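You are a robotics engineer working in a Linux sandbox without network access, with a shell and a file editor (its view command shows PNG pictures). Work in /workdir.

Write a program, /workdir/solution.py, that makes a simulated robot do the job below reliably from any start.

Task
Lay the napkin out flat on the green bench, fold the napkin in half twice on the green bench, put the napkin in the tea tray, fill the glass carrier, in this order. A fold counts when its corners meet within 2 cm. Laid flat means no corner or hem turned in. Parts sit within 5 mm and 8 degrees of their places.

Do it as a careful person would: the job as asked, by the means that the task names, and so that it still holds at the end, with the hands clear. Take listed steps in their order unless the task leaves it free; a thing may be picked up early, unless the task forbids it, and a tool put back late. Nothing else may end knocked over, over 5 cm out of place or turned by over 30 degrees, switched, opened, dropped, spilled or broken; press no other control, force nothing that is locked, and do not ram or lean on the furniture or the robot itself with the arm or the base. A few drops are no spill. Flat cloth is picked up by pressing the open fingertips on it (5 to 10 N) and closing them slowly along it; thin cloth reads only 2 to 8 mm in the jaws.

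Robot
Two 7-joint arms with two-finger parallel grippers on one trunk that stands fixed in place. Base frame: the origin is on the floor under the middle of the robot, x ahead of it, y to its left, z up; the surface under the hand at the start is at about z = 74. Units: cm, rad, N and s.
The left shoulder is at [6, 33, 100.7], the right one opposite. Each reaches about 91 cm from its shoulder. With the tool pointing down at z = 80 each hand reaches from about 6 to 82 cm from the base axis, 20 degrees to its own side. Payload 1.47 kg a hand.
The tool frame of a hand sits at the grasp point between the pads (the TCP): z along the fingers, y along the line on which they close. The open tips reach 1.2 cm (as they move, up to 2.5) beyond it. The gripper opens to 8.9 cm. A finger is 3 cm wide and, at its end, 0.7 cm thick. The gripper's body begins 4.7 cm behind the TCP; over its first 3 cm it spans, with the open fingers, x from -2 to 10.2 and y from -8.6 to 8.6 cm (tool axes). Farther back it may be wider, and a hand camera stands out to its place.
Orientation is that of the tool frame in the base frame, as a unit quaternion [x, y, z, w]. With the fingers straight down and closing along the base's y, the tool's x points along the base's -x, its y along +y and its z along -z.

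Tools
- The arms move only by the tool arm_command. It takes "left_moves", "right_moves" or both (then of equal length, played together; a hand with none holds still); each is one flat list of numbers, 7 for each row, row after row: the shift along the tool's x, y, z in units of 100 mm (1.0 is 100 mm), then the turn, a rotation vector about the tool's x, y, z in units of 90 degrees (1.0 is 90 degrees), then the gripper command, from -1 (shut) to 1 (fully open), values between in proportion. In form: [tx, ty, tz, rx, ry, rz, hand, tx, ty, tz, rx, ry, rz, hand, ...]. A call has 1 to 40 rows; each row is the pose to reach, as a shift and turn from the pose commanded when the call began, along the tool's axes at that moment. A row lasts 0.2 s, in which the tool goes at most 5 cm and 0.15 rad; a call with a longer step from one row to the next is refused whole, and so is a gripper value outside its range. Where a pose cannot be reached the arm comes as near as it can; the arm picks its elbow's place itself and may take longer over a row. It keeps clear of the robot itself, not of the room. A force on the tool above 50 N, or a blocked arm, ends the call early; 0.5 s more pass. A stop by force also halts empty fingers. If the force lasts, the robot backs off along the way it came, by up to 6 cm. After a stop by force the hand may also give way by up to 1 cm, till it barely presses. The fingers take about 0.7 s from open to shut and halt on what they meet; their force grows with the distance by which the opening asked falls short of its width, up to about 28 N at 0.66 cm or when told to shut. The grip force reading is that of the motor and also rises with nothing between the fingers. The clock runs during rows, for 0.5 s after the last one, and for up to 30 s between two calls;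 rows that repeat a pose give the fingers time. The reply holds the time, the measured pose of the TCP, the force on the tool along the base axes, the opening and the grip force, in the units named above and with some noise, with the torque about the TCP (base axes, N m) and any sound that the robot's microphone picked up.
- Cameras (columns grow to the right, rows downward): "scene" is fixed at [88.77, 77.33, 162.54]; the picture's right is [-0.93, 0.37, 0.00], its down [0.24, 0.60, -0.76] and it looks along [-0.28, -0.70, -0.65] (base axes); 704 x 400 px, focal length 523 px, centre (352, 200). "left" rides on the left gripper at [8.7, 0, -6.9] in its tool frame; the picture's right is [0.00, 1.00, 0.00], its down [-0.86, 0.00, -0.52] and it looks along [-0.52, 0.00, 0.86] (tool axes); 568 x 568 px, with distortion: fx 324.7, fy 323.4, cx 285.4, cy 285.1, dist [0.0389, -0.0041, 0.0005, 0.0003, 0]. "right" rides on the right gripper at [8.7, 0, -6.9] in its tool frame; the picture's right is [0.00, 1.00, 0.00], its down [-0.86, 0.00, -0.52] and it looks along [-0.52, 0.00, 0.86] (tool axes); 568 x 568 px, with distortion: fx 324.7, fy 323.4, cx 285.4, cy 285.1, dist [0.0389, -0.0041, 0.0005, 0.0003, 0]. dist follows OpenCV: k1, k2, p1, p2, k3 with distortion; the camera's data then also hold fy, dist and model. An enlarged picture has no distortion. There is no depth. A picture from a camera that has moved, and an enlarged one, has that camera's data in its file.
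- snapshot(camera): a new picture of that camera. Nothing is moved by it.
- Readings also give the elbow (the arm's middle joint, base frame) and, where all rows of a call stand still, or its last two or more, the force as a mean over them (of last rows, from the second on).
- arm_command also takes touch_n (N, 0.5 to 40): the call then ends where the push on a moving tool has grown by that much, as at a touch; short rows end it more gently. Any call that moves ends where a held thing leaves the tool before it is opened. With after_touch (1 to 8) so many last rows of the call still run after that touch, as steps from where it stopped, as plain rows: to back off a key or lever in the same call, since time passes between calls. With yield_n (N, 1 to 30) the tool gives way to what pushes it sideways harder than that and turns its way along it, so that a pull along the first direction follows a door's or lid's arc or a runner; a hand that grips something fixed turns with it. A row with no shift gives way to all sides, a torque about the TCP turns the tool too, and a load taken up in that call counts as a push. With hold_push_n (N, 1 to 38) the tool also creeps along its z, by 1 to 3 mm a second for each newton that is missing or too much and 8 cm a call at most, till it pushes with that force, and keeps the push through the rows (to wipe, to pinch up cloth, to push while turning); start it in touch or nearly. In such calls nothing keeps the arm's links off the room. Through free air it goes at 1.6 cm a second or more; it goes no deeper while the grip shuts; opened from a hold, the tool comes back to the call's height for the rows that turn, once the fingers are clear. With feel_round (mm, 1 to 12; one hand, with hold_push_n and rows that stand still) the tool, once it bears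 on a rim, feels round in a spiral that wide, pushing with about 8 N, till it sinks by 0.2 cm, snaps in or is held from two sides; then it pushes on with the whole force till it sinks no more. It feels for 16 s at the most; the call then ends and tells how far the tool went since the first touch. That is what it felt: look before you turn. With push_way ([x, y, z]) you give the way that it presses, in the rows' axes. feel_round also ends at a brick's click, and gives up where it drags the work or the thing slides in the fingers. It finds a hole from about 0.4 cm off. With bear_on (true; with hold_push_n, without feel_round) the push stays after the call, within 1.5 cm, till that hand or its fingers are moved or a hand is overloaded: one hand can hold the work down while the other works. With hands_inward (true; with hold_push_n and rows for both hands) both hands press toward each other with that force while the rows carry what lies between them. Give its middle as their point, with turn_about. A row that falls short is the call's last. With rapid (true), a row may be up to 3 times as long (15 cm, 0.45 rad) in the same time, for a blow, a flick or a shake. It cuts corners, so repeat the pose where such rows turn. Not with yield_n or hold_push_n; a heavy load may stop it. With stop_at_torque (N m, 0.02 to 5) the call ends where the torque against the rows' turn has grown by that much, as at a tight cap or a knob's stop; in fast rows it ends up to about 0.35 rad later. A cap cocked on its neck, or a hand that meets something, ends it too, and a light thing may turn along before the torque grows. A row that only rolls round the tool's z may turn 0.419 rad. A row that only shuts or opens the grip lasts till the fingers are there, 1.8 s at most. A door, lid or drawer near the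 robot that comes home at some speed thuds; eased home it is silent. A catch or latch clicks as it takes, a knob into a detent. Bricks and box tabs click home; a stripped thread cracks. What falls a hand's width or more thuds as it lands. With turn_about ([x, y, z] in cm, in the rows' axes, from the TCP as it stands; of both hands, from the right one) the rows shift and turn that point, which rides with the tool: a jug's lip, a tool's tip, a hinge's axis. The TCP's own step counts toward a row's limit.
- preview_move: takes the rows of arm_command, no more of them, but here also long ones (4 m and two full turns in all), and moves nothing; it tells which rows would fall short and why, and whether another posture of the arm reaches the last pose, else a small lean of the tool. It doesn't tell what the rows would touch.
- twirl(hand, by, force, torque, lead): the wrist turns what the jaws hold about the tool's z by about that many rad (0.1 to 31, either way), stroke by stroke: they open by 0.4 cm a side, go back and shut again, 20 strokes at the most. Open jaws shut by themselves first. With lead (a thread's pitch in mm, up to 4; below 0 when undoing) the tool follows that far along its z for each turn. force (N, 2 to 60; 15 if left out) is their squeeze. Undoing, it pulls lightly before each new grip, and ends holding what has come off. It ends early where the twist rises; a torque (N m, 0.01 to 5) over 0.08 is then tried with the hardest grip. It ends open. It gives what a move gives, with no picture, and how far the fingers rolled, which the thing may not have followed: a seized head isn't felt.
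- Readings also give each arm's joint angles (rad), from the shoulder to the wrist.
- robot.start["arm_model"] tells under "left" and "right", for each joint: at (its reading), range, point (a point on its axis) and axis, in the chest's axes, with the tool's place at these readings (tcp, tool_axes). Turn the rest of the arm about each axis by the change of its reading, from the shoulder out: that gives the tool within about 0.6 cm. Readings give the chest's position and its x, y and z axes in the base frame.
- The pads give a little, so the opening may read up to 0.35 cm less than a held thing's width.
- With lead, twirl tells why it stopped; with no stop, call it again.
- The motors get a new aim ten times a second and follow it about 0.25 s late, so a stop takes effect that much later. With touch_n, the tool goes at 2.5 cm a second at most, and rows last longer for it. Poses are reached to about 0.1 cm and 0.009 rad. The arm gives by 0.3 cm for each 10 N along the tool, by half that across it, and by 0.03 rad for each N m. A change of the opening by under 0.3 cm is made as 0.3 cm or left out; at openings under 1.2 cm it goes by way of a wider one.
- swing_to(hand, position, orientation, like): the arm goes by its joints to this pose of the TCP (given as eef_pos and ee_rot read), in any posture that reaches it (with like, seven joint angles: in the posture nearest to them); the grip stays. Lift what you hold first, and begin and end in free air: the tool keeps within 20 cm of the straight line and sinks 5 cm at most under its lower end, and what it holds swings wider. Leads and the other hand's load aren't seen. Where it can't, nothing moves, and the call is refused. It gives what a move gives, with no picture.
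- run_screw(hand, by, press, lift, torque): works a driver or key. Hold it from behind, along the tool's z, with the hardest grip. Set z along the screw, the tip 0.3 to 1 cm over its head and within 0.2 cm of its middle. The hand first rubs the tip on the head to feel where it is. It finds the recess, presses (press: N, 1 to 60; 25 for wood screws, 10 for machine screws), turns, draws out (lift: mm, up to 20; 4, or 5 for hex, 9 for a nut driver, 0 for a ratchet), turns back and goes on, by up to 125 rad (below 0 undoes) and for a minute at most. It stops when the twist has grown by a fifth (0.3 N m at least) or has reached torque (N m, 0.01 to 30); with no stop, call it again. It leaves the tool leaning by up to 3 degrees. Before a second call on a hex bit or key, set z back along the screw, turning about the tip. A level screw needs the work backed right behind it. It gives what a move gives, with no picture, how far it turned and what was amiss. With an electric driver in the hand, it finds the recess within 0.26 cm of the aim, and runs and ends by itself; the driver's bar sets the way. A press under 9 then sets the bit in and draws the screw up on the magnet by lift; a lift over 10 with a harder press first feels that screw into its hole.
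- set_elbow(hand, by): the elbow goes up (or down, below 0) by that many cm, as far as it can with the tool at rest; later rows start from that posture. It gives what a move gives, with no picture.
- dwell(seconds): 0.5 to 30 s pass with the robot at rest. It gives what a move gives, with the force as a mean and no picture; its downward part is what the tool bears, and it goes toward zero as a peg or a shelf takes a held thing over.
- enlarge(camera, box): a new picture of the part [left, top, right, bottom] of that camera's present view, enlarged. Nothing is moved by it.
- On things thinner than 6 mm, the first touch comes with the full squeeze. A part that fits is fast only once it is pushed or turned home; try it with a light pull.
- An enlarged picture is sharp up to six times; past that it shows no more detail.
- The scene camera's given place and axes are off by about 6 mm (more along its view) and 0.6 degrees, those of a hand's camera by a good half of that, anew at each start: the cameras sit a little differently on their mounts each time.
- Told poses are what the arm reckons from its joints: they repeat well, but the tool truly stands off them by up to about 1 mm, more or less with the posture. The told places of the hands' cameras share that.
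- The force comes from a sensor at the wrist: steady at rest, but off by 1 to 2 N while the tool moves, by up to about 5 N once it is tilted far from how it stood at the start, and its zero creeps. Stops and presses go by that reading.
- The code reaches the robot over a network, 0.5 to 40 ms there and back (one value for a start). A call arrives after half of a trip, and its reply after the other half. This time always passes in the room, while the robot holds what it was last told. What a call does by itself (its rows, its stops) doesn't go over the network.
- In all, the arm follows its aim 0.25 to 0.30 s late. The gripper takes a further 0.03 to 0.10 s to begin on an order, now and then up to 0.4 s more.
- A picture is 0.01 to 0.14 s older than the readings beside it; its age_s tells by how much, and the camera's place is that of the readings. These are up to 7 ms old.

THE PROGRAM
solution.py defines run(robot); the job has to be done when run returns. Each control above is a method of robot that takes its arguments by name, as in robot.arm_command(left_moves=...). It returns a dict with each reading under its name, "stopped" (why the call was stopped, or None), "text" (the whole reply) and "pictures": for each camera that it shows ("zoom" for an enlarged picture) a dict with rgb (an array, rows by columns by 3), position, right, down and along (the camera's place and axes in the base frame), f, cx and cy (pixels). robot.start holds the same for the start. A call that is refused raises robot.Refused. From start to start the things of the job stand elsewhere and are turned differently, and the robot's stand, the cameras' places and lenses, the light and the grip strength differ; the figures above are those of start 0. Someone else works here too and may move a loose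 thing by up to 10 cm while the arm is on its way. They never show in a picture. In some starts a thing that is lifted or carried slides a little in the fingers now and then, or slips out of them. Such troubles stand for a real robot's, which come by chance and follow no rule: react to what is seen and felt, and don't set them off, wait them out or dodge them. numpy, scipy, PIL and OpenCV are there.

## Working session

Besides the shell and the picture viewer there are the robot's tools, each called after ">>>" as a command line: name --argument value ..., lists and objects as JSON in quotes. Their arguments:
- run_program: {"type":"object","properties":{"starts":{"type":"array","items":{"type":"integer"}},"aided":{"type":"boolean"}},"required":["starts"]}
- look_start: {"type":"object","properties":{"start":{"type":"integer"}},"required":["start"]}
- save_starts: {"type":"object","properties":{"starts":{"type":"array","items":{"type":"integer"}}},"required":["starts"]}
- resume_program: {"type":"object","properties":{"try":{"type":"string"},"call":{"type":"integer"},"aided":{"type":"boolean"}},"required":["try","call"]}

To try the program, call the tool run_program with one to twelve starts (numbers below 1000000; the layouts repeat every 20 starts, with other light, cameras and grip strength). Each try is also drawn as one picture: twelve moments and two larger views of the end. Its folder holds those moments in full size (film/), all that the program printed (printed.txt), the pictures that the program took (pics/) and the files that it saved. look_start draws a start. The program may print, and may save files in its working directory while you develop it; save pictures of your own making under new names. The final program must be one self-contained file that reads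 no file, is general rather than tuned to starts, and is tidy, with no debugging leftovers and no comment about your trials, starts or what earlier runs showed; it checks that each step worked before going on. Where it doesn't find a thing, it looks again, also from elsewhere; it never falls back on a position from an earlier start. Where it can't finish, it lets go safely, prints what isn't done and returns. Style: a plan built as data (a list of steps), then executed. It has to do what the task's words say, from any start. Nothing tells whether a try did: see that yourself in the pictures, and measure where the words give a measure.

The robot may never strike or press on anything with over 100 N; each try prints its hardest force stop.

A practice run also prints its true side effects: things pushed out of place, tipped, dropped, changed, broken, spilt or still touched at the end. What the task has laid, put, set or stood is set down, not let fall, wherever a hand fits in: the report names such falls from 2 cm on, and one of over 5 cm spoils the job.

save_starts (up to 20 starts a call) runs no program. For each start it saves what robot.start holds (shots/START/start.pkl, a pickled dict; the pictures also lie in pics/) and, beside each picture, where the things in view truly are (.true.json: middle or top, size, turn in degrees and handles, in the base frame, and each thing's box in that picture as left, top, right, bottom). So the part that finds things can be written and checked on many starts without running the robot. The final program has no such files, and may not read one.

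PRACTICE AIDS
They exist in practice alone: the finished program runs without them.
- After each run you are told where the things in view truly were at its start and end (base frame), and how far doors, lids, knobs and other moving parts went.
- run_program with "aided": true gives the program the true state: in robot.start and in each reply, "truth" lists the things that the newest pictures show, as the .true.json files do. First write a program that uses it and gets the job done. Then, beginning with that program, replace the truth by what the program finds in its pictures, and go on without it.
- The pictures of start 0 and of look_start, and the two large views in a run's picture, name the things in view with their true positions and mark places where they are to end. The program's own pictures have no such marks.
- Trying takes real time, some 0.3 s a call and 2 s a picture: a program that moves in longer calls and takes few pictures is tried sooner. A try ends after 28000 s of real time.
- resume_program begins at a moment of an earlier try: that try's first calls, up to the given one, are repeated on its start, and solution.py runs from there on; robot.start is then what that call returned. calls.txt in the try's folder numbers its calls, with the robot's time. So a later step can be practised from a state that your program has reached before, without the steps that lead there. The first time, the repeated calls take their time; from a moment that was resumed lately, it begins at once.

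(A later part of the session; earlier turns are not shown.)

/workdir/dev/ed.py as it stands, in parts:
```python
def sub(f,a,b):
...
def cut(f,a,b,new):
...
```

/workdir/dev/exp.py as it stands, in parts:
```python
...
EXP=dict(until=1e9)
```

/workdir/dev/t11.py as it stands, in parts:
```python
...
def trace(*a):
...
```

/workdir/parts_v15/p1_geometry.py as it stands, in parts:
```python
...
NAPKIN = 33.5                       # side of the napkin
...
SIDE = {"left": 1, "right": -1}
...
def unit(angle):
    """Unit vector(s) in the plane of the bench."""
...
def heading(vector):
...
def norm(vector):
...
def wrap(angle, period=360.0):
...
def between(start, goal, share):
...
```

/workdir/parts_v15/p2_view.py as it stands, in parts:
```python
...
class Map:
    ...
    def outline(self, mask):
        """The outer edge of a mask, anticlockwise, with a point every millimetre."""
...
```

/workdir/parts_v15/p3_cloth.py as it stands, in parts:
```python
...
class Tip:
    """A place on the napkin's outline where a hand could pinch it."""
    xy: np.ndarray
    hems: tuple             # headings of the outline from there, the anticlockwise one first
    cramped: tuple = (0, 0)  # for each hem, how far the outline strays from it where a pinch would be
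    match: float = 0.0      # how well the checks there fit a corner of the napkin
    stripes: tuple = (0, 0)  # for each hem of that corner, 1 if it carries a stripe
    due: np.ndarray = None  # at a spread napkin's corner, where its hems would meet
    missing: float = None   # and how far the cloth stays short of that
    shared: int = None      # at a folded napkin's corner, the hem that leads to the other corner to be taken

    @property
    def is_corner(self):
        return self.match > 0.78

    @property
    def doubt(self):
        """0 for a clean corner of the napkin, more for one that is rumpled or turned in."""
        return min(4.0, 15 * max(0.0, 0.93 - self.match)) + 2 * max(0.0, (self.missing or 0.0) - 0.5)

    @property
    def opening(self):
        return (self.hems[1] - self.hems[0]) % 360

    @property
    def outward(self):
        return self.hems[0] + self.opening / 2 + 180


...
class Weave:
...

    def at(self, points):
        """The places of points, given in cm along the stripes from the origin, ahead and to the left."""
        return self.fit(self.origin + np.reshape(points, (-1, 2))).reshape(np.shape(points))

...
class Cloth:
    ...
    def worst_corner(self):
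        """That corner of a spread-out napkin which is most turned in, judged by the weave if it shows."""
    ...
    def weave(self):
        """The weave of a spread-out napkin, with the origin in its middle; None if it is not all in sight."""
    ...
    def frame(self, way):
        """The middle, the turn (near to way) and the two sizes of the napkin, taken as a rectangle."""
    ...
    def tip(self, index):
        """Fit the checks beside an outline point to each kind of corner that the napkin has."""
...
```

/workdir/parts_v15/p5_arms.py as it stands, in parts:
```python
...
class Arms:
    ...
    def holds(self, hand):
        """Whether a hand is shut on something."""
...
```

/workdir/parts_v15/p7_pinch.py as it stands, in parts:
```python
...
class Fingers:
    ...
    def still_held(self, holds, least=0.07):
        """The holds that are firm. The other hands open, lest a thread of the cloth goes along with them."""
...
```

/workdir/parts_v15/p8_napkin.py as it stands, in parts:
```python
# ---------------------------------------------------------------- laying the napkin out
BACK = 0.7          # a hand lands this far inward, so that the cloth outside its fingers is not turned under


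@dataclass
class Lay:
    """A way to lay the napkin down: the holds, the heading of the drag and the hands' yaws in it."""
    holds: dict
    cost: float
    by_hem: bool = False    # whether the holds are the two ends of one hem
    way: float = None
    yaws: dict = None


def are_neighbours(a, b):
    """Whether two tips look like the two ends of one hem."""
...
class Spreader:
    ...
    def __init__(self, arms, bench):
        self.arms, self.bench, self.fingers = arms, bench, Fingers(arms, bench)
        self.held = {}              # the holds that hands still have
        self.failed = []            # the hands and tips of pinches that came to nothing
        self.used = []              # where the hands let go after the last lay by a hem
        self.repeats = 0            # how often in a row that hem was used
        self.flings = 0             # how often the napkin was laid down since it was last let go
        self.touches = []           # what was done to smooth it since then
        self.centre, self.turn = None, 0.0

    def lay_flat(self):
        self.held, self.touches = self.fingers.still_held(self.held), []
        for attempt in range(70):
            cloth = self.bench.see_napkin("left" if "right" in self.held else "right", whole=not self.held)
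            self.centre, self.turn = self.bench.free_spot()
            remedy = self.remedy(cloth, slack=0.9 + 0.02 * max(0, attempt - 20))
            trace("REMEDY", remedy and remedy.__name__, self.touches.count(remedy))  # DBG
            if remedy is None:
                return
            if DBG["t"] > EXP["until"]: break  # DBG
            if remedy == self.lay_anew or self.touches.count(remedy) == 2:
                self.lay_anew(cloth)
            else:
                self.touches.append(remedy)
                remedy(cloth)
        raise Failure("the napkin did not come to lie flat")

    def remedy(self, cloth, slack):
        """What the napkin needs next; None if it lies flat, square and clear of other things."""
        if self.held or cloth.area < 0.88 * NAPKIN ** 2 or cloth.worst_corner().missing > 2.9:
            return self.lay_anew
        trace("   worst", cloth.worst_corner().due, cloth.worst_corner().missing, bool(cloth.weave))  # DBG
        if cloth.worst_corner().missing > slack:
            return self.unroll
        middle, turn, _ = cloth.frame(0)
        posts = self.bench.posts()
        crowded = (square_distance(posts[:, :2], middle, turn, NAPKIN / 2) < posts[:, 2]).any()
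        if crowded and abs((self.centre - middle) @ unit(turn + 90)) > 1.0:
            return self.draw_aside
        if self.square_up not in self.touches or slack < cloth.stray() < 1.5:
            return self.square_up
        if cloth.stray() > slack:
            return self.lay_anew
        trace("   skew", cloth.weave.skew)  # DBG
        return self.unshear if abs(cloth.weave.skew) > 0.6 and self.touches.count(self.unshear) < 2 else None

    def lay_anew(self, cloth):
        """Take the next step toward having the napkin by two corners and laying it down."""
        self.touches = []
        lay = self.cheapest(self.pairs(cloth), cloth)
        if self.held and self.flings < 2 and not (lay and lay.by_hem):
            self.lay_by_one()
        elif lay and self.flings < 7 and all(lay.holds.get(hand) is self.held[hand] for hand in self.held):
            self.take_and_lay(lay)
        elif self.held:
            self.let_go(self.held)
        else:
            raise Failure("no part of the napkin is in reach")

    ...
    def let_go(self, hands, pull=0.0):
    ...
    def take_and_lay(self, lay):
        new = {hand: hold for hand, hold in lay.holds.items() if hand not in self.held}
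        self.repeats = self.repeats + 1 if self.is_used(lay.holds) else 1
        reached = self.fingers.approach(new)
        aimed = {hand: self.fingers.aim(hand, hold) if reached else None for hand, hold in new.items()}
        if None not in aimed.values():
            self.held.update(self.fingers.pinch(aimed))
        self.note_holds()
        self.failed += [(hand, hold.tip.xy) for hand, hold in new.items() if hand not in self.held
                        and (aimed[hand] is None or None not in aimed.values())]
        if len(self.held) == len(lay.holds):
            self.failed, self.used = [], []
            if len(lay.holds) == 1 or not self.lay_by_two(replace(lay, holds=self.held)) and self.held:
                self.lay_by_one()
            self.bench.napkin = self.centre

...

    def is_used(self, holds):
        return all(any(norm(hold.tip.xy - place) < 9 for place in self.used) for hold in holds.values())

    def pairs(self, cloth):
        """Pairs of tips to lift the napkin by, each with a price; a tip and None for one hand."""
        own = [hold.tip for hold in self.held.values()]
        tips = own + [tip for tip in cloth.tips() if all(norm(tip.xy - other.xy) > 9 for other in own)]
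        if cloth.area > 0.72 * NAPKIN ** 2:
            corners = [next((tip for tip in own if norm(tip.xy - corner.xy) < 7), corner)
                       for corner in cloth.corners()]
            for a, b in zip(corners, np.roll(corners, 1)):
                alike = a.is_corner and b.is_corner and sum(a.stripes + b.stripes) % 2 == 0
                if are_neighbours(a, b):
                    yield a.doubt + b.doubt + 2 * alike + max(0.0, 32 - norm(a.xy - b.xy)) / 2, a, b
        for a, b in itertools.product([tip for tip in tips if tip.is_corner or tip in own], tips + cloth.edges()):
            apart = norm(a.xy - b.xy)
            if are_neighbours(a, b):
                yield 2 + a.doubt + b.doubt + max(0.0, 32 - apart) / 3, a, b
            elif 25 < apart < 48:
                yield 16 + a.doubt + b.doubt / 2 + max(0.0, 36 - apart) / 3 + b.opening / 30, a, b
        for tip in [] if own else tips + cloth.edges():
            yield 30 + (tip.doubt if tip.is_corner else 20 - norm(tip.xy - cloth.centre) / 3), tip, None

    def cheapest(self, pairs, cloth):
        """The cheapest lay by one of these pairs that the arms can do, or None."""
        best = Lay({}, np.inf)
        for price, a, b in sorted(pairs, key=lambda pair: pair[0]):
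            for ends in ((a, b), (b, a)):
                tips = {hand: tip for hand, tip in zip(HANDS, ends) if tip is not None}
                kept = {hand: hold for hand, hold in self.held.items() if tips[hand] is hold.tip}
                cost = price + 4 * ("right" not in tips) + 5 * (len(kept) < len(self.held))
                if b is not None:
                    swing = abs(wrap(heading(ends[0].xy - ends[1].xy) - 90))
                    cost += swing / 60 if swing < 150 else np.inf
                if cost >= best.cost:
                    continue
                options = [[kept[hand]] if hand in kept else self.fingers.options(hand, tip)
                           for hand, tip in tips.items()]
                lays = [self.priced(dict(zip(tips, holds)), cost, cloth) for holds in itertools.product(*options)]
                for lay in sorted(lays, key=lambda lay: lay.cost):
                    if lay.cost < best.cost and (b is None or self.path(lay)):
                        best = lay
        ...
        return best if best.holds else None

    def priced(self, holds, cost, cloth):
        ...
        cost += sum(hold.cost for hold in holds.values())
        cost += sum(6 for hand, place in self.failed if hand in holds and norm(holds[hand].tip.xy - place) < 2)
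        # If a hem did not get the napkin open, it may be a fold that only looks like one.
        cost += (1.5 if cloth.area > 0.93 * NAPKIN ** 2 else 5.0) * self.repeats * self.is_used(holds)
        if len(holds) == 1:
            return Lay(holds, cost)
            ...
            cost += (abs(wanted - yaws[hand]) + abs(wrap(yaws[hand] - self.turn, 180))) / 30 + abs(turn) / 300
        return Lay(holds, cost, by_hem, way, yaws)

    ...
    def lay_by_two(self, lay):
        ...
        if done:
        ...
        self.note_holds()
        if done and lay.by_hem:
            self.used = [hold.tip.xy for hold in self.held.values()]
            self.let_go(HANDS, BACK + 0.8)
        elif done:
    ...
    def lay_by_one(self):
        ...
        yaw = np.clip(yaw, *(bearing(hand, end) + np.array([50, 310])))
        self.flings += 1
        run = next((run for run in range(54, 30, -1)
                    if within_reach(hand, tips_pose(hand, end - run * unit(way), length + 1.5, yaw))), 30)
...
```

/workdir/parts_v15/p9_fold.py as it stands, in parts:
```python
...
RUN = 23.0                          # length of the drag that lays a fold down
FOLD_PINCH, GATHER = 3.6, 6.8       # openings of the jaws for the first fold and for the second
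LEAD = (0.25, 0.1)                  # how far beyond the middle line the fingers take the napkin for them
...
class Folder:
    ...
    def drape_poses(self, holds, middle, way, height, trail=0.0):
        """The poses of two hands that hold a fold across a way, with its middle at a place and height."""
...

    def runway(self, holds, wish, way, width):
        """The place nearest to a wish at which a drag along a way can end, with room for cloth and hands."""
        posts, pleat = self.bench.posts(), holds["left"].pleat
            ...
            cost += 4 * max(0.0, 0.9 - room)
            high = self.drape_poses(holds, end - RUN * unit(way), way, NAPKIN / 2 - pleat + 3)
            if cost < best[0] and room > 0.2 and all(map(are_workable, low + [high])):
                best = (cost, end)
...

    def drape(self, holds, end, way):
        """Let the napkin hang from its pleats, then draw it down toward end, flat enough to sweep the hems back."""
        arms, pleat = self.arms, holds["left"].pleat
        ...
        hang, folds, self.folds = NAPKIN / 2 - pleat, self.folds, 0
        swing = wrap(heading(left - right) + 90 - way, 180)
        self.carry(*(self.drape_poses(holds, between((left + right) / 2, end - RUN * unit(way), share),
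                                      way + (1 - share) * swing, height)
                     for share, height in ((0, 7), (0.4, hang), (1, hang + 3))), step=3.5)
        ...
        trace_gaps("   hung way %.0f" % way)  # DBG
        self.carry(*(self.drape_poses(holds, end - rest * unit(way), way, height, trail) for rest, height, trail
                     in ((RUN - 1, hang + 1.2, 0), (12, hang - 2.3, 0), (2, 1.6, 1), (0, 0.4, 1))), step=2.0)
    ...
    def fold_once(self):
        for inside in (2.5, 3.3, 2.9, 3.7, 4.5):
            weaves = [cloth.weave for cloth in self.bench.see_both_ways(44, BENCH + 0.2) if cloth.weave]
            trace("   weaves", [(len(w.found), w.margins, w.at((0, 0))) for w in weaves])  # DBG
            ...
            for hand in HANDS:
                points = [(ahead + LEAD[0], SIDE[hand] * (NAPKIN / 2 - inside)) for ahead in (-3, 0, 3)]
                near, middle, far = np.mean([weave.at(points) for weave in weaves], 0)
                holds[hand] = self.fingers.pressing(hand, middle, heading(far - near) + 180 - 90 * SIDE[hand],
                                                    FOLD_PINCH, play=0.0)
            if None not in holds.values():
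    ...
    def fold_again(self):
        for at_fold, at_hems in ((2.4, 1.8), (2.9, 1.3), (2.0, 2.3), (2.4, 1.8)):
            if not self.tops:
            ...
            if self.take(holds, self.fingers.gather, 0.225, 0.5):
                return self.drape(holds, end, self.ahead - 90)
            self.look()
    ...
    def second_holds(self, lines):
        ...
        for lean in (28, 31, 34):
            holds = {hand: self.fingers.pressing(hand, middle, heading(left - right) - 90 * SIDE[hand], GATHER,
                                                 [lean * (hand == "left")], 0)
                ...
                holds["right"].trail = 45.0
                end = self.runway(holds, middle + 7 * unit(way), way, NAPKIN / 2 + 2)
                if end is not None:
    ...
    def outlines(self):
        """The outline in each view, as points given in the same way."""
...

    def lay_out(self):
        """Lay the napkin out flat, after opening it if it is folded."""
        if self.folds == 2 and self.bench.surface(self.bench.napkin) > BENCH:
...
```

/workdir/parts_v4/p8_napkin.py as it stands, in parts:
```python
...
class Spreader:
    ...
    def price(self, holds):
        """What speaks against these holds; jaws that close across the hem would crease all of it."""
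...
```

```bash
cd /workdir; grep -h "handle" runs/07[4-7]*/log.txt | cut -c1-100; grep -H "rooms" runs/077*/log.txt | cut -c1-170 | head -50; cat parts/p4_things.py | sed -n 1,160p
```

```text
92 handle 0.45 [1.05 2.89]
95 handle 0.44 [0. 2.53]
96 handle 0.44 [0. 3.99]
107 handle 0.43 [0. 2.13]
94 handle 0.44 [0.49 2.8]
98 handle 0.43 [1.11 3.04]
115 handle 0.43 [0. 2.59]
95 handle 0.44 [0. 2.37]
94 handle 0.44 [2.67 2.24]
115 handle 0.43 [0. 2.38]
runs/077_start141/log.txt:39 rooms ([49.18, -14.39], 6.0, 16.75) 3.93 [3.75, 2.18, 13.90, 15.25]
runs/077_start141/log.txt:78 rooms ([49.18, -13.39], 4.0, 16.75) 3.42 [2.71, 12.97, 13.96, 24.05]
runs/077_start141/log.txt:105 rooms ([49.18, -12.39], 0.0, 16.75) 3.28 [11.97, 12.24, 22.98, 21.53]
runs/077_start142/log.txt:18 rooms ([48.75, -13.24], 6.0, 16.75) 3.20 [1.55, 12.11, 12.60, 1.28]
runs/077_start142/log.txt:59 rooms ([51.75, -11.99], -10.0, 16.75) 2.80 [2.56, 7.64, 9.22, 20.23]
runs/077_start142/log.txt:88 rooms ([48.75, -11.99], 0.0, 16.75) 2.82 [9.50, 11.03, 21.59, 32.69]
runs/077_start142/log.txt:357 rooms ([48.75, -11.99], 0.0, 16.75) 2.82 [9.50, 11.03, 21.59, 32.69]
runs/077_start143/log.txt:20 rooms ([48.75, -20.39], 0.0, 16.75) 3.94 [5.33, 4.73, 15.29, 13.86]
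runs/077_start143/log.txt:63 rooms ([48.75, -20.39], 0.0, 16.75) 3.94 [5.33, 15.29, 13.86, 23.88]
runs/077_start143/log.txt:91 rooms ([48.75, -20.39], 0.0, 16.75) 3.94 [15.29, 13.86, 23.88, 23.33]
runs/077_start143/log.txt:335 rooms ([48.75, -20.39], 0.0, 16.75) 3.94 [15.29, 13.86, 23.88, 23.33]
runs/077_start144/log.txt:30 rooms ([48.75, -25.1], 0.0, 16.75) 4.90 [2.84, 5.82, 15.06, 14.46]
runs/077_start144/log.txt:53 rooms ([48.75, -25.1], 0.0, 16.75) 4.90 [2.84, 5.82, 15.06, 14.46]
runs/077_start144/log.txt:96 rooms ([48.75, -24.11], 0.0, 16.75) 3.99 [4.84, 6.60, 14.07, 13.48]
runs/077_start144/log.txt:130 rooms ([48.75, -24.11], 0.0, 16.75) 3.99 [6.60, 14.07, 13.48, 24.84]
runs/077_start145/log.txt:23 rooms ([48.75, -16.22], 0.0, 16.75) 5.38 [6.30, 14.25, 15.58, 6.44]
runs/077_start145/log.txt:230 rooms ([48.75, -16.22], 0.0, 16.75) 5.38 [6.30, 14.25, 15.58, 6.44]
runs/077_start146/log.txt:28 rooms ([49.39, -29.59], 0.0, 16.75) 2.14 [4.69, 3.03, 11.39, 14.02]
runs/077_start146/log.txt:64 rooms ([49.39, -29.59], 0.0, 16.75) 2.14 [4.69, 11.39, 14.02, 23.03]
runs/077_start146/log.txt:91 rooms ([49.39, -29.59], 0.0, 16.75) 2.14 [11.39, 14.02, 23.03, 20.69]
runs/077_start147/log.txt:15 rooms ([48.75, -27.58], 0.0, 16.75) 5.90 [2.56, 0.71, 11.02, 12.16]
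runs/077_start147/log.txt:42 rooms ([48.75, -27.58], 0.0, 16.75) 5.90 [2.56, 0.71, 11.02, 12.16]
runs/077_start147/log.txt:59 rooms ([51.75, -31.3], -10.0, 16.75) 9.19 [-0.01, 8.39, 12.31, 15.99]
runs/077_start147/log.txt:99 rooms ([50.25, -25.55], -2.0, 16.75) 3.99 [3.43, 8.49, 10.69, 23.22]
runs/077_start147/log.txt:148 rooms ([48.75, -25.94], -6.0, 16.75) 4.51 [4.24, 7.83, 9.91, 23.19]
runs/077_start147/log.txt:182 rooms ([48.75, -25.19], 0.0, 16.75) 3.51 [8.60, 9.90, 23.15, 34.42]
runs/077_start148/log.txt:20 rooms ([48.75, -19.56], 0.0, 16.75) 1.36 [1.39, 4.30, 14.64, 12.69]
runs/077_start148/log.txt:63 rooms ([48.75, -19.31], -2.0, 16.75) 1.28 [4.22, 14.06, 12.04, 21.02]
runs/077_start148/log.txt:92 rooms ([48.75, -19.31], -2.0, 16.75) 1.28 [14.06, 12.04, 21.02, 31.76]
runs/077_start148/log.txt:107 rooms ([48.75, -17.81], -2.0, 16.75) 2.82 [12.66, 10.54, 19.52, 30.26]
runs/077_start148/log.txt:366 rooms ([48.75, -17.81], -2.0, 16.75) 2.82 [12.66, 10.54, 19.52, 30.26]
runs/077_start149/log.txt:47 rooms ([48.75, -23.77], 0.0, 16.75) 1.60 [11.85, 14.56, 4.40, 5.36]
runs/077_start149/log.txt:81 rooms ([48.75, -23.77], 0.0, 16.75) 1.60 [11.85, 14.56, 5.36, 20.40]
runs/077_start149/log.txt:110 rooms ([48.75, -23.77], 0.0, 16.75) 1.60 [11.85, 14.56, 20.40, 30.66]
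runs/077_start149/log.txt:123 rooms ([48.75, -22.77], 0.0, 16.75) 2.98 [10.85, 13.57, 19.40, 29.66]
runs/077_start150/log.txt:18 rooms ([48.75, -14.87], 2.0, 16.75) 1.71 [2.83, 4.20, 13.28, 14.89]
runs/077_start150/log.txt:61 rooms ([48.75, -14.87], 2.0, 16.75) 1.71 [4.20, 13.28, 14.89, 22.47]
runs/077_start150/log.txt:87 rooms ([48.75, -14.87], 2.0, 16.75) 1.71 [13.28, 14.89, 22.47, 33.69]
runs/077_start150/log.txt:103 rooms ([48.75, -13.37], 0.0, 16.75) 2.66 [11.21, 13.23, 21.10, 32.15]
runs/077_start151/log.txt:19 rooms ([49.45, -16.91], 0.0, 16.75) 1.14 [1.36, 1.69, 9.28, 10.64]
runs/077_start151/log.txt:60 rooms ([49.45, -16.91], 0.0, 16.75) 1.14 [1.69, 9.28, 10.64, 21.36]
runs/077_start151/log.txt:86 rooms ([49.45, -16.41], -2.0, 16.75) 1.15 [8.75, 9.77, 20.78, 19.56]
runs/077_start151/log.txt:102 rooms ([49.45, -15.66], 0.0, 16.75) 2.18 [8.03, 9.39, 20.11, 18.44]
runs/077_start151/log.txt:376 rooms ([49.45, -15.66], 0.0, 16.75) 2.18 [8.03, 9.39, 20.11, 18.44]
runs/077_start152/log.txt:44 rooms ([49.23, -14.85], 0.0, 16.75) 1.70 [4.35, 3.45, 15.11, 15.64]
runs/077_start152/log.txt:80 rooms ([49.23, -14.85], 0.0, 16.75) 1.70 [4.35, 15.11, 15.64, 21.45]
runs/077_start152/log.txt:107 rooms ([49.23, -14.85], 0.0, 16.75) 1.70 [15.11, 15.64, 21.45, 28.35]
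runs/077_start152/log.txt:123 rooms ([49.23, -13.6], 0.0, 16.75) 2.83 [13.86, 14.39, 20.20, 27.10]
runs/077_start152/log.txt:322 rooms ([49.23, -13.6], 0.0, 16.75) 2.83 [13.86, 14.39, 20.20, 27.10]
# ---------------------------------------------------------------- tray, glasses and carrier in a picture
def edge_points(chart, mask, beside):
    """Points on the edge of a mask, only where it borders on the mask `beside`."""
    edge = mask & ~ndimage.binary_erosion(mask) | ~mask & ndimage.binary_dilation(mask)
    return chart.grid[edge & (chart.distance(beside) < 0.35) & (chart.distance(~chart.seen) > 0.5)]


def bare_bench(chart):
    return ((chart.blur(chart.pale, 0.1) < 0.05) & (chart.blur(chart.blue, 0.1) < 0.12)
            & (chart.light > -0.9) & chart.seen)


def fit_outline(distance, points, guesses, tolerance):
    """The pose (x, y, turn) that puts most points on an outline, and which points these are."""
    guess = min(guesses, key=lambda pose: np.minimum(np.abs(distance(pose, points[::5])), 1).sum())
    for slack in (0.4, 0.4 * tolerance):
        guess = optimize.least_squares(distance, guess, args=(points,), loss="cauchy",
                                       f_scale=slack, x_scale=(1, 1, 8), max_nfev=30).x
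    return np.array([*guess[:2], wrap(guess[2], 90)]), np.abs(distance(guess, points)) < tolerance


def find_tray(view, near, half=40.0):
    """The tray's pose (x, y, turn), or None."""
    def blue_patch(chart):
        mask = (chart.blur(chart.blue - chart.red, 0.1) > 0.36) & chart.seen
        mask = ndimage.binary_opening(mask, iterations=2)
        return largest_patch(mask, mask)

    def distance(pose, points):
        foot, scale = chart.lifted(pose[:2], BENCH)
        rim = square_distance(points, pose[:2], pose[2], TRAY_HALF - TRAY_ROUND)
        base = square_distance(points, foot, pose[2], (TRAY_BASE - TRAY_ROUND) * scale)
        return np.minimum(rim, base) - TRAY_ROUND

    chart = Map(view, near, half, TRAY_RIM, cell=0.25)
    mask = blue_patch(chart)
    if mask.sum() * chart.cell ** 2 < 150:
        return None
    chart = Map(view, chart.grid[mask].mean(0), 24, TRAY_RIM)
    mask = blue_patch(chart)
    points = edge_points(chart, mask, bare_bench(chart))
    if len(points) < 900:
        return None
    centre, _, turn = cv2.minAreaRect(chart.grid[mask].astype(np.float32))
    pose, fitting = fit_outline(distance, points, [np.array([*centre, turn])], 0.5)
    return pose if fitting.mean() > 0.6 else None


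def find_glasses(view, near, half=25.0):
    """The places of the glasses that stand on the bench, the clearest first."""
    chart = Map(view, near, half, GLASS_RIM)
    pale = chart.blur(chart.pale, 0.1)
    solid = ((chart.blur(pale, 0.15) > 0.082) | (chart.blur(chart.blue, 0.15) > 0.15)
             | (chart.light < -0.9) | ~chart.seen)
    clear = chart.distance(solid) > 0.35
    radius = norm(np.stack(np.mgrid[-34:35, -34:35], -1)) * chart.cell - GLASS_RADIUS
    inside, outside = ((np.abs(radius - side) < 0.2).astype(np.float32) for side in (-0.25, 0.25))
    response = cv2.filter2D(np.clip(pale, -0.03, 0.05), -1,
                            inside / inside.sum() - outside / outside.sum())
    peaks = (response == ndimage.maximum_filter(response, 21)) & (response > 0.005)
    shifts = np.stack(np.mgrid[-6:7, -6:7], -1).reshape(-1, 2)
    found = []
    for centre in chart.grid[peaks & (chart.blur(solid, 1.3) < 0.4)]:
        ways = unit(np.arange(0, 360, 5))
        ways = ways[chart.sample(clear, centre + (GLASS_RADIUS + 0.3) * ways) > 0.5]
        if len(ways) < 36:
            continue
        for step in (0.07, 0.015):      # the mouth is paler than the bench round it
            centres = centre + step * shifts
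            inner, outer = (chart.sample(pale, centres[:, None] + (GLASS_RADIUS + side) * ways)
                            for side in (-0.15, 0.15))
            contrast = np.tanh((inner - outer) / 0.03).mean(1)
            centre = centres[contrast.argmax()]
        if contrast.max() > 0.38:
            found.append((contrast.max(), centre))
        find_glasses.scores.append((contrast.max(), centre))  # DBG
    glasses = []
    for _, centre in sorted(found, key=lambda entry: -entry[0]):
        if all(norm(centre - other) > 1.8 * GLASS_RADIUS for other in glasses):
            glasses.append(centre)
    return glasses
find_glasses.scores = []  # DBG


def ring_places(carrier):
    return carrier[:2] + RING_OFFSET * unit(carrier[2] + np.array([45.0, 135.0, 225.0, 315.0]))


def find_carrier(view, near, half=25.0):
    """The carrier's pose (x, y, turn), or None."""
    def steel_in(chart, least):
        tint = chart.blur(chart.red - chart.blue, 0.15)
        return ((chart.blur(chart.pale, 0.05) > least) & (np.abs(tint) < 0.15)
                & (chart.light > -1.0) & chart.seen)

    def distance(pose, points):
        places = ring_places(pose)
        rings, scale = chart.lifted(places, RING_HEIGHT)
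        to_rings = np.abs(norm(points[:, None] - rings) - RING_RADIUS * scale) - WIRE * scale
        to_floors = norm(points[:, None] - places) - FLOOR_RADIUS
        return np.minimum(to_rings, to_floors).min(1)

    chart = Map(view, near, half, cell=0.2)
    steel = steel_in(chart, 0.08) & (chart.blur(chart.red, 0.5) < 0.175)
    lump = chart.blur(steel, 3.5) - chart.blur(~bare_bench(chart) & chart.seen, 9.0)
    if lump.max() < 0.2:
        return None
    centre = chart.grid[np.unravel_index(lump.argmax(), lump.shape)]
    chart = Map(view, centre, 15, BENCH + 0.2, cell=0.08)
    points = edge_points(chart, steel_in(chart, 0.06), bare_bench(chart))
    points = points[norm(points - centre) < 11.5]
    if len(points) < 400:
        return None
    guesses = [np.array([*(centre + shift), turn]) for turn in range(0, 90, 10)
               for shift in itertools.product(np.arange(-3, 3.1, 0.75), repeat=2)]
    pose, fitting = fit_outline(distance, points, guesses, 0.2)
    mouths, scale = chart.lifted(ring_places(pose), GLASS_RIM)
    on_glass = norm(points[:, None] - mouths).min(1) < (GLASS_RADIUS + 0.4) * scale
    find_carrier.last = (chart, points, fitting.mean(), fitting[fitting | ~on_glass].mean())  # DBG
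    return pose if fitting.mean() > 0.42 and fitting[fitting | ~on_glass].mean() > 0.7 else None


def borne_out(poses):
    """Sightings of a thing, with None for those that differ from the newest; None if that stands alone."""
    newest = next((pose for pose in reversed(poses) if pose is not None), None)
    poses = [pose if pose is not None and norm(pose[:2] - newest[:2]) < 2.5 else None for pose in poses]
    return poses if sum(pose is not None for pose in poses) > 1 else None


def landmarks(view, tray, carrier):
    """Points of the tray, the carrier and the glasses that a view shows."""
    points = [at_height(glass, GLASS_RIM) for glass in find_glasses(view, view.place[:2], 35)]
    if carrier is not None:
        points += list(at_height(ring_places(carrier), (BENCH + RING_HEIGHT) / 2))
    if tray is not None:
        points += list(at_height(square(tray[:2], tray[2], TRAY_HALF), TRAY_RIM))
    return np.reshape(points, (-1, 3))


def calibrate(sightings):
    """The errors of both hand cameras that make sightings (hand, view, landmarks) agree."""
    points = np.vstack([marks for _, _, marks in sightings])
    same = ((norm(points[:, None] - points) < 2.8) & (points[:, None, 2] == points[:, 2])).astype(float)
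    same /= same.sum(1, keepdims=True)

    def disagreement(errors):
        mounts = dict(zip(HANDS, errors.reshape(2, 6)))
        places = []
        for hand, view, marks in sightings:
            true = View(view.picture, mounts[hand])
            rays = (marks - view.place) @ view.axes.T @ true.axes
            places.append(true.place + rays * (marks[:, 2:] - true.place[2]) / rays[:, 2:])
        places = np.vstack(places)[:, :2]
        return np.r_[(places - same @ places).ravel() / 0.06, errors / 0.4]

    errors = optimize.least_squares(disagreement, np.zeros(12), loss="soft_l1", f_scale=1.5).x
    calibrate.rms = 0.06 * np.sqrt(np.mean(disagreement(errors)[:-12] ** 2))  # DBG
    return dict(zip(HANDS, errors.reshape(2, 6)))
```

```bash
cd /workdir; cp -r parts parts_v15b 2>/dev/null; cat dev/ed.py; cat > /tmp/e1.py <<'E'
exec(open('/workdir/dev/ed.py').read())
f='parts/p3_cloth.py'
sub(f,'''    def at(self, points):
        """The places of points, given in cm along the stripes''','''    @property
    def bulge(self):
        """Where the middles of the stripes lie from the straight lines between their ends."""
        lines = np.stack(np.meshgrid(np.linspace(-12, 12, 5), (-14, 0, 14), indexing="ij"), -1)
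        places = self.at(np.vstack([lines, lines[..., ::-1]]))
        return (places[:, 1] - places[:, ::2].mean(1)).mean(0)

    def at(self, points):
        """The places of points, given in cm along the stripes''')
f='parts/p8_napkin.py'
sub(f,'''must''' if False else '''BACK = 0.7          # a hand lands this far inward, so that the cloth outside its fingers is not turned under
''','''BACK = 0.7          # a hand lands this far inward, so that the cloth outside its fingers is not turned under
BULGE = -40.0       # folds come out evenest where the weave bulges this way: ahead and to the right
''')
sub(f,'''    cost: float
    by_hem''','''    cost: float
    uses: dict = None       # for each hand, how often in a row the napkin was laid down by that place
    by_hem''')
sub(f,'''        self.used = []              # where the hands let go after the last lay by a hem
        self.repeats = 0            # how often in a row that hem was used
''','''        self.used = []              # where the hands were after the last lay, and how often in a row they held there
        self.quarters = 0           # how often the napkin may still be turned by a quarter
''')
sub(f,'''        self.held, self.touches = self.fingers.still_held(self.held), []
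''','''        self.held, self.touches, self.quarters = self.fingers.still_held(self.held), [], 4
''')
sub(f,'''            if remedy == self.lay_anew or self.touches.count(remedy) == 2:
                self.lay_anew(cloth)
''','''            if remedy == self.lay_anew or self.touches.count(remedy) == 2:
                self.lay_anew(cloth)
''')
sub(f,'''        if cloth.worst_corner().missing > slack:
            return self.unroll
''','''        if self.quarters > 0 and self.wanted_turn(cloth):
            return self.turn_round
        if cloth.worst_corner().missing > slack:
            return self.unroll
''')
sub(f,'''    def lay_anew(self, cloth):
''','''    def wanted_turn(self, cloth):
        """By how many degrees the spread-out napkin had better be turned before it is folded."""
        if cloth.weave: trace("   bulge", cloth.weave.bulge * 2, cloth.weave.margins)  # DBG
        return 90 * round(wrap(BULGE + cloth.frame(0)[1] - heading(cloth.weave.bulge)) / 90) if cloth.weave else 0

    def turn_round(self, cloth):
        """Lay the napkin down again by the hem at its left or right."""
        self.touches, self.quarters = [], self.quarters - 1
        lay = self.cheapest(self.hems(cloth), cloth, self.wanted_turn(cloth))
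        if lay:
            self.take_and_lay(lay)
            if self.held:
                self.let_go(self.held)

    def lay_anew(self, cloth):
''')
sub(f,'''        self.repeats = self.repeats + 1 if self.is_used(lay.holds) else 1
''','')
cut(f,'    def is_used(self, holds):','        for a, b in itertools.product([tip for tip in tips if tip.is_corner','''    def hems(self, cloth):
        """The pairs of neighbouring corners of a napkin that is nearly spread out, each with a price."""
        corners = [next((hold.tip for hold in self.held.values() if norm(hold.tip.xy - corner.xy) < 7), corner)
                   for corner in cloth.corners()]
        for a, b in zip(corners, np.roll(corners, 1)):
            alike = a.is_corner and b.is_corner and sum(a.stripes + b.stripes) % 2 == 0
            if are_neighbours(a, b):
                yield a.doubt + b.doubt + 2 * alike + max(0.0, 32 - norm(a.xy - b.xy)) / 2, a, b

    def pairs(self, cloth):
        """Pairs of tips to lift the napkin by, each with a price; a tip and None for one hand."""
        own = [hold.tip for hold in self.held.values()]
        tips = own + [tip for tip in cloth.tips() if all(norm(tip.xy - other.xy) > 9 for other in own)]
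        if cloth.area > 0.72 * NAPKIN ** 2:
            yield from self.hems(cloth)
''')
sub(f,'''    def cheapest(self, pairs, cloth):
        """The cheapest lay by one of these pairs that the arms can do, or None."""
''','''    def cheapest(self, pairs, cloth, turn=0):
        """The cheapest lay by one of these pairs that the arms can do, or None. It helps with a turn, if given."""
''')
sub(f,'''                    swing = abs(wrap(heading(ends[0].xy - ends[1].xy) - 90))
                    cost += swing / 60 if swing < 150 else np.inf
''','''                    swing = wrap(90 - heading(ends[0].xy - ends[1].xy))
                    helps = not turn or abs(wrap(turn - swing)) < abs(turn) - 45
                    cost += abs(swing) / 60 if abs(swing) < 150 and helps else np.inf
''')
sub(f,'''        # If a hem did not get the napkin open, it may be a fold that only looks like one.
        cost += (1.5 if cloth.area > 0.93 * NAPKIN ** 2 else 5.0) * self.repeats * self.is_used(holds)
''','''        # If a hem or corner did not get the napkin open, it may be a fold that only looks like one.
        uses = {hand: max((count for place, count in self.used if norm(hold.tip.xy - place) < 9), default=0)
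                for hand, hold in holds.items()}
        worn = min(uses.values()) + max(0, max(uses.values()) - 2) / 2
        cost += (1.5 if cloth.area > 0.93 * NAPKIN ** 2 else 5.0) * worn
''')
sub(f,'return Lay(holds, cost, by_hem, way, yaws)','return Lay(holds, cost, uses, by_hem, way, yaws)')
sub(f,'''        if done and lay.by_hem:
            self.used = [hold.tip.xy for hold in self.held.values()]
''','''        self.used = [(hold.tip.xy, lay.uses[hand] + 1) for hand, hold in self.held.items()]
        if done and lay.by_hem:
''')
sub(f,'''        self.flings += 1
        run''','''        self.flings, self.used = self.flings + 1, []
        run''')
E
python3 /tmp/e1.py; sed -n 28,100p parts/p8_napkin.py
```

```text
def sub(f,a,b):
    f='/workdir/'+f; s=open(f).read(); assert s.count(a)==1,(f,s.count(a),a); open(f,'w').write(s.replace(a,b))
def cut(f,a,b,new):
    f='/workdir/'+f; s=open(f).read(); assert s.count(a)==1,(f,s.count(a),a); i=s.index(a); j=s.index(b,i) if b else len(s); open(f,'w').write(s[:i]+new+s[j:])
    if tip.missing is None and sum(tip.stripes) == 1:
        return tip.stripes.index(sum(other.stripes) // 2)
    return min((0, 1), key=lambda side: abs(wrap(heading(other.xy - tip.xy) - tip.hems[side])))


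class Spreader:
    """Lifts the napkin by the best corners in sight and drags it down onto the bench, till it lies flat."""

    def __init__(self, arms, bench):
        self.arms, self.bench, self.fingers = arms, bench, Fingers(arms, bench)
        self.held = {}              # the holds that hands still have
        self.failed = []            # the hands and tips of pinches that came to nothing
        self.used = []              # where the hands were after the last lay, and how often in a row they held there
        self.quarters = 0           # how often the napkin may still be turned by a quarter
        self.flings = 0             # how often the napkin was laid down since it was last let go
        self.touches = []           # what was done to smooth it since then
        self.centre, self.turn = None, 0.0

    def lay_flat(self):
        self.held, self.touches, self.quarters = self.fingers.still_held(self.held), [], 4
        for attempt in range(70):
            cloth = self.bench.see_napkin("left" if "right" in self.held else "right", whole=not self.held)
            self.centre, self.turn = self.bench.free_spot()
            remedy = self.remedy(cloth, slack=0.9 + 0.02 * max(0, attempt - 20))
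            trace("REMEDY", remedy and remedy.__name__, self.touches.count(remedy))  # DBG
            if remedy is None:
                return
            if DBG["t"] > EXP["until"]: break  # DBG
            if remedy == self.lay_anew or self.touches.count(remedy) == 2:
                self.lay_anew(cloth)
            else:
                self.touches.append(remedy)
                remedy(cloth)
        raise Failure("the napkin did not come to lie flat")

    def remedy(self, cloth, slack):
        """What the napkin needs next; None if it lies flat, square and clear of other things."""
        if self.held or cloth.area < 0.88 * NAPKIN ** 2 or cloth.worst_corner().missing > 2.9:
            return self.lay_anew
        trace("   worst", cloth.worst_corner().due, cloth.worst_corner().missing, bool(cloth.weave))  # DBG
        if self.quarters > 0 and self.wanted_turn(cloth):
            return self.turn_round
        if cloth.worst_corner().missing > slack:
            return self.unroll
        middle, turn, _ = cloth.frame(0)
        posts = self.bench.posts()
        crowded = (square_distance(posts[:, :2], middle, turn, NAPKIN / 2) < posts[:, 2]).any()
        if crowded and abs((self.centre - middle) @ unit(turn + 90)) > 1.0:
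            return self.draw_aside
        if self.square_up not in self.touches or slack < cloth.stray() < 1.5:
            return self.square_up
        if cloth.stray() > slack:
            return self.lay_anew
        trace("   skew", cloth.weave.skew)  # DBG
        return self.unshear if abs(cloth.weave.skew) > 0.6 and self.touches.count(self.unshear) < 2 else None

    def wanted_turn(self, cloth):
        """By how many degrees the spread-out napkin had better be turned before it is folded."""
        if cloth.weave: trace("   bulge", cloth.weave.bulge * 2, cloth.weave.margins)  # DBG
        return 90 * round(wrap(BULGE + cloth.frame(0)[1] - heading(cloth.weave.bulge)) / 90) if cloth.weave else 0

    def turn_round(self, cloth):
        """Lay the napkin down again by the hem at its left or right."""
        self.touches, self.quarters = [], self.quarters - 1
        lay = self.cheapest(self.hems(cloth), cloth, self.wanted_turn(cloth))
        if lay:
            self.take_and_lay(lay)
            if self.held:
                self.let_go(self.held)

    def lay_anew(self, cloth):
        """Take the next step toward having the napkin by two corners and laying it down."""
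        self.touches = []
```

```bash
cd /workdir; cat > /tmp/e2.py <<'E'
exec(open('/workdir/dev/ed.py').read())
f='parts/p9_fold.py'
sub(f,'''    def runway(self, holds, wish, way, width):
''','''    def runway(self, holds, wish, way, width, slant=0.0):
''')
sub(f,'''            high = self.drape_poses(holds, end - RUN * unit(way), way, NAPKIN / 2 - pleat + 3)
''','''            high = self.drape_poses(holds, end - RUN * unit(way + slant), way, NAPKIN / 2 - pleat + 3)
''')
sub(f,'''    def drape(self, holds, end, way):
''','''    def drape(self, holds, end, way, slant=0.0):
''')
sub(f,'''between((left + right) / 2, end - RUN * unit(way), share),
''','''between((left + right) / 2, end - RUN * drag, share),
''')
sub(f,'''        swing = wrap(heading(left - right) + 90 - way, 180)
''','''        swing, drag = wrap(heading(left - right) + 90 - way, 180), unit(way + slant)
''')
sub(f,'''self.drape_poses(holds, end - rest * unit(way), way, height, trail) for''','''self.drape_poses(holds, end - rest * drag, way, height, trail) for''')
sub(f,'''        for inside in (2.5, 3.3, 2.9, 3.7, 4.5):
''','''        for again, inside in enumerate((2.5, 2.5, 2.9, 2.1, 3.3)):
''')
sub(f,'''                points = [(ahead + LEAD[0], SIDE[hand] * (NAPKIN / 2 - inside)) for ahead in (-3, 0, 3)]
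''','''                ins = (EXP["ins"], 4.7 - EXP["ins"])[again] if hand == "left" and again < 2 else inside
                points = [(ahead + LEAD[0], SIDE[hand] * (NAPKIN / 2 - ins)) for ahead in (-3, 0, 3)]
''')
sub(f,'''heading(far - near) + 180 - 90 * SIDE[hand],
''','''heading(far - near) + 180 - 90 * SIDE[hand] + (hand == "left") * EXP["yaw1"],
''')
sub(f,'''((2.4, 1.8), (2.9, 1.3), (2.0, 2.3), (2.4, 1.8)):''','''((2.4, EXP["hems"]), (2.9, 2.2)):''')
sub(f,'''                return self.drape(holds, end, self.ahead - 90)''','''                return self.drape(holds, end, self.ahead - 90, -EXP["beta"])''')
sub(f,'''heading(left - right) - 90 * SIDE[hand], GATHER,''','''heading(left - right) - 90 * SIDE[hand] - EXP["alpha"], GATHER,''')
sub(f,'''way, NAPKIN / 2 + 2)''','''way, NAPKIN / 2 + 2, -EXP["beta"])''')
sub(f,'''    def lay_out(self):
''','''    def gap(self):
        """How far apart the corners seem to lie that should meet, judged from the outline round the top layer."""
        if not self.tops:
            return np.inf
        ends = [self.outlines()]
        if self.folds == 1:
            ends.append([outline * (1, -1) - (0, NAPKIN) for outline in ends[0]])
        return max(map(self.gap_at, ends))

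    def gap_at(self, outlines):
        """The gap at the top layer's corner, from outlines that are given from there."""
        def measure(ahead, left):
            near = (ahead > -5) & (ahead < -1) & (left < -8) & (left > -20)
            return (ahead[left > -5].max(), left[ahead > -5].max(), -ahead[left > -9].min(),
                    -np.median(left[near]), -(ahead + left).max() / math.sqrt(2))

        # A lower layer that is too long shows beside the top one. One that is too short makes the top one longer.
        ahead, left, depth, width, dent = np.mean([measure(*outline.T) for outline in outlines], 0)
        trace("   gap_at", self.folds, ahead, left, depth, width, dent)  # DBG
        spread = (max(0.0, ahead) + 2 * max(0.0, depth - 17.0),
                  max(0.0, left) + 1.8 * max(0.0, width - 16.45) * (self.folds == 2))
        return norm(spread) + max(0.0, dent - (0.3 if self.folds == 2 else 0.9))

    def lay_out(self):
''')
E
python3 /tmp/e2.py; grep -n "def norm" -A3 parts/p1_geometry.py; cat dev/t11.py; sed -n 1,90p parts/p1_geometry.py
```

```text
54:def norm(vector):
55-    return np.linalg.norm(vector, axis=-1)
56-
57-
exec(open('/workdir/dev/mock.py').read())
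import time
trace_gaps=trace_fold=dump_views=trace_truth=lambda *a:None
def trace(*a):
    if 'runway' in a[0] or 'no route' in a[0] or 'holds' in a[0] or 'PROBE' in a[0] or 'probe' in a[0] or 'AGAIN' in a[0]: print('   ',*a[:5])
Mock.set_elbow=lambda s,**k:s.r
own=lambda:np.zeros((4,3))
class W:
    found=range(100); margins=np.array([.46,.46])
    def __init__(s,c,t): s.c,s.t=c,t
    def at(s,p): return s.c+np.array(p)@unit(s.t+np.array([0,90]))
    def local(s,p): return (p-s.c)@unit(s.t+np.array([0,90])).T
class C:
    def __init__(s,mid,turn,size):
        s.m,s.t,s.s=mid,turn,np.array(size); s.weave=W(mid,turn); s.centre=mid; s.area=np.prod(size)
        k=np.array([(1,1),(-1,1),(-1,-1),(1,-1)])*s.s/2; s.outline=s.weave.at(np.linspace(k,np.roll(k,1,0),100).reshape(-1,2))
    def frame(s,way):
        k=round((way-s.t)/90); return s.m,s.t+90*k,s.s[::-1] if k%2 else s.s
    def ends_of_side(s,way):
        m,t,z=s.frame(way); return np.array([m+(z/2*(1,k))@unit(t+np.array([0,90])) for k in (-1,1)])
    def top_layer(s,way,mg,size): return W(s.ends_of_side(way)[1],s.frame(way)[1])
for n in map(int,sys.argv[1].split(',')) if len(sys.argv)>1 else range(20):
    r,arms,b=setup(n); r.thick=0.3; S=Spreader(arms,b); F=Folder(arms,b,S); c,t=b.free_spot(); arms.aside['right']=b.tray[1]-4; print(n,c,t); t0=time.time(); arms.raise_elbows=lambda:0; S.lay_flat=lambda:0
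    def look(cl): 
        arms.park('left'); b.view_pose('right',cl.m,36,270) and arms.travel({"right":b.view_pose("right",cl.m,36,270)}); b.see_both_ways=lambda *a:[cl,cl]
        if F.folds: F.look()
    om=arms.move; worst=[9,9]
    def move(*stops,**k):
        for s in stops:
            for h in HANDS:
                if h in s and s[h].z<90: worst[0]=min(worst[0],clearance(s[h],b.posts()))
        g=arms.least_gap(*[{h:s[h] for h in HANDS if h in s} for s in stops]); worst[1]=min(worst[1],g)
        if g<0.5: print('      gap %.1f'%g,sys._getframe(1).f_code.co_name,[[s[h].numbers[:6].round() for h in HANDS if h in s] for s in stops])
        return om(*stops,**k)
    arms.move=move
    def rep(tag): print('    ',tag,'worst',np.round(worst,1)); worst[:]=9,9
    try:
        look(C(c,t,(33.5,33.5))); F.fold_once(); rep('fold1'); st=C(b.napkin,F.ahead,(17,33.5))
        look(st); [probe(F,s,(4,1,-1.5)) for s in (0,1)]; rep('probe'); F.lay_out(); rep('open strip'); F.folds=1; b.napkin=st.m
        look(st); r.thick=0.6; oa=F.look
        def again(): r.thick=0.3; look.__call__; arms.park('left'); oa()
        F.look=again; F.fold_again(); F.look=oa; rep('fold2'); st=C(b.napkin,F.ahead,(17,17))
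        look(st); probe(F,0,(4,1,-2)); rep('probe'); F.lay_out(); rep('open stack'); F.folds=2; b.napkin=st.m
        look(st); F.put_in_tray(); rep('tray')
        look(C(b.napkin,F.ahead,(17,17))); probe(F,0,(4,1,.5)); rep('probe'); F.shift(c,t); rep('back')
    except Failure as e: print('    FAIL',e)
"""Lay a napkin flat, fold it twice, put it in the tea tray and fill the glass carrier.

Lengths are in cm and angles in degrees, all in the robot's base frame.
"""
import contextlib
import itertools
import math
from dataclasses import dataclass, replace
from functools import cached_property

import cv2
import numpy as np
from scipy import ndimage, optimize
from scipy.interpolate import RBFInterpolator
from scipy.spatial import cKDTree
from scipy.spatial.transform import Rotation

# ---------------------------------------------------------------- sizes
BENCH = 74.0                        # height of the bench top
NAPKIN = 33.5                       # side of the napkin
CHECK, STRIPE = 3.35, 0.92          # period of its checks, width of a stripe
TRAY_HALF, TRAY_BASE, TRAY_ROUND = 12.4, 12.0, 1.8      # half widths, corner radius
TRAY_RIM, TRAY_FLOOR = BENCH + 2.2, BENCH + 0.4
GLASS_RADIUS, GLASS_RIM = 2.7, BENCH + 8.0
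RING_RADIUS, RING_OFFSET, RING_HEIGHT = 2.76, 5.2, BENCH + 4.55
WIRE, FLOOR_RADIUS, HANDLE_TOP = 0.16, 3.0, BENCH + 13.3

SHOULDER = {"left": np.array([6.0, 33.0, 100.7]), "right": np.array([6.0, -33.0, 100.7])}
HANDS = tuple(SHOULDER)
SIDE = {"left": 1, "right": -1}
CLEAR = BENCH + 20.0                # a hand travels over everything at this height
OPEN = 8.9                          # widest opening of the jaws
CAMERA = np.array([8.7, 0.0, -6.9])  # place of a hand's camera in its tool frame


class Failure(Exception):
    """A step could not be done."""


class Moved(Failure):
    """Something is no longer where it was last seen."""


# ---------------------------------------------------------------- geometry
def unit(angle):
    """Unit vector(s) in the plane of the bench."""
    return np.stack([np.cos(np.radians(angle)), np.sin(np.radians(angle))], -1)


def heading(vector):
    return np.degrees(np.arctan2(vector[..., 1], vector[..., 0]))


def norm(vector):
    return np.linalg.norm(vector, axis=-1)


def wrap(angle, period=360.0):
    return (angle + period / 2) % period - period / 2


def turned(vector, angle):
    return norm(vector) * unit(heading(vector) + angle)


def between(start, goal, share):
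    return start + share * (goal - start)


def at_height(xy, z):
    xy = np.asarray(xy, float)
    return np.concatenate([xy, np.broadcast_to(z, xy.shape[:-1])[..., None]], -1)


def crossing(point_a, way_a, point_b, way_b):
    """Where two lines in the plane meet."""
    return point_a + way_a * np.linalg.solve(np.array([way_a, -way_b]).T, point_b - point_a)[0]


def square(centre, turn, half):
    """Corners of a square: near left, near right, far right, far left at turn 0."""
    return centre + half * math.sqrt(2) * unit(turn + np.array([135.0, 225.0, 315.0, 45.0]))


def square_distance(xy, centre, turn, half):
    """Signed distance of points from a square's outline, below 0 inside."""
    local = np.abs((xy - centre) @ unit(turn + np.array([0.0, 90.0])).T) - half
    return norm(np.maximum(local, 0)) + np.minimum(local.max(-1), 0)
```

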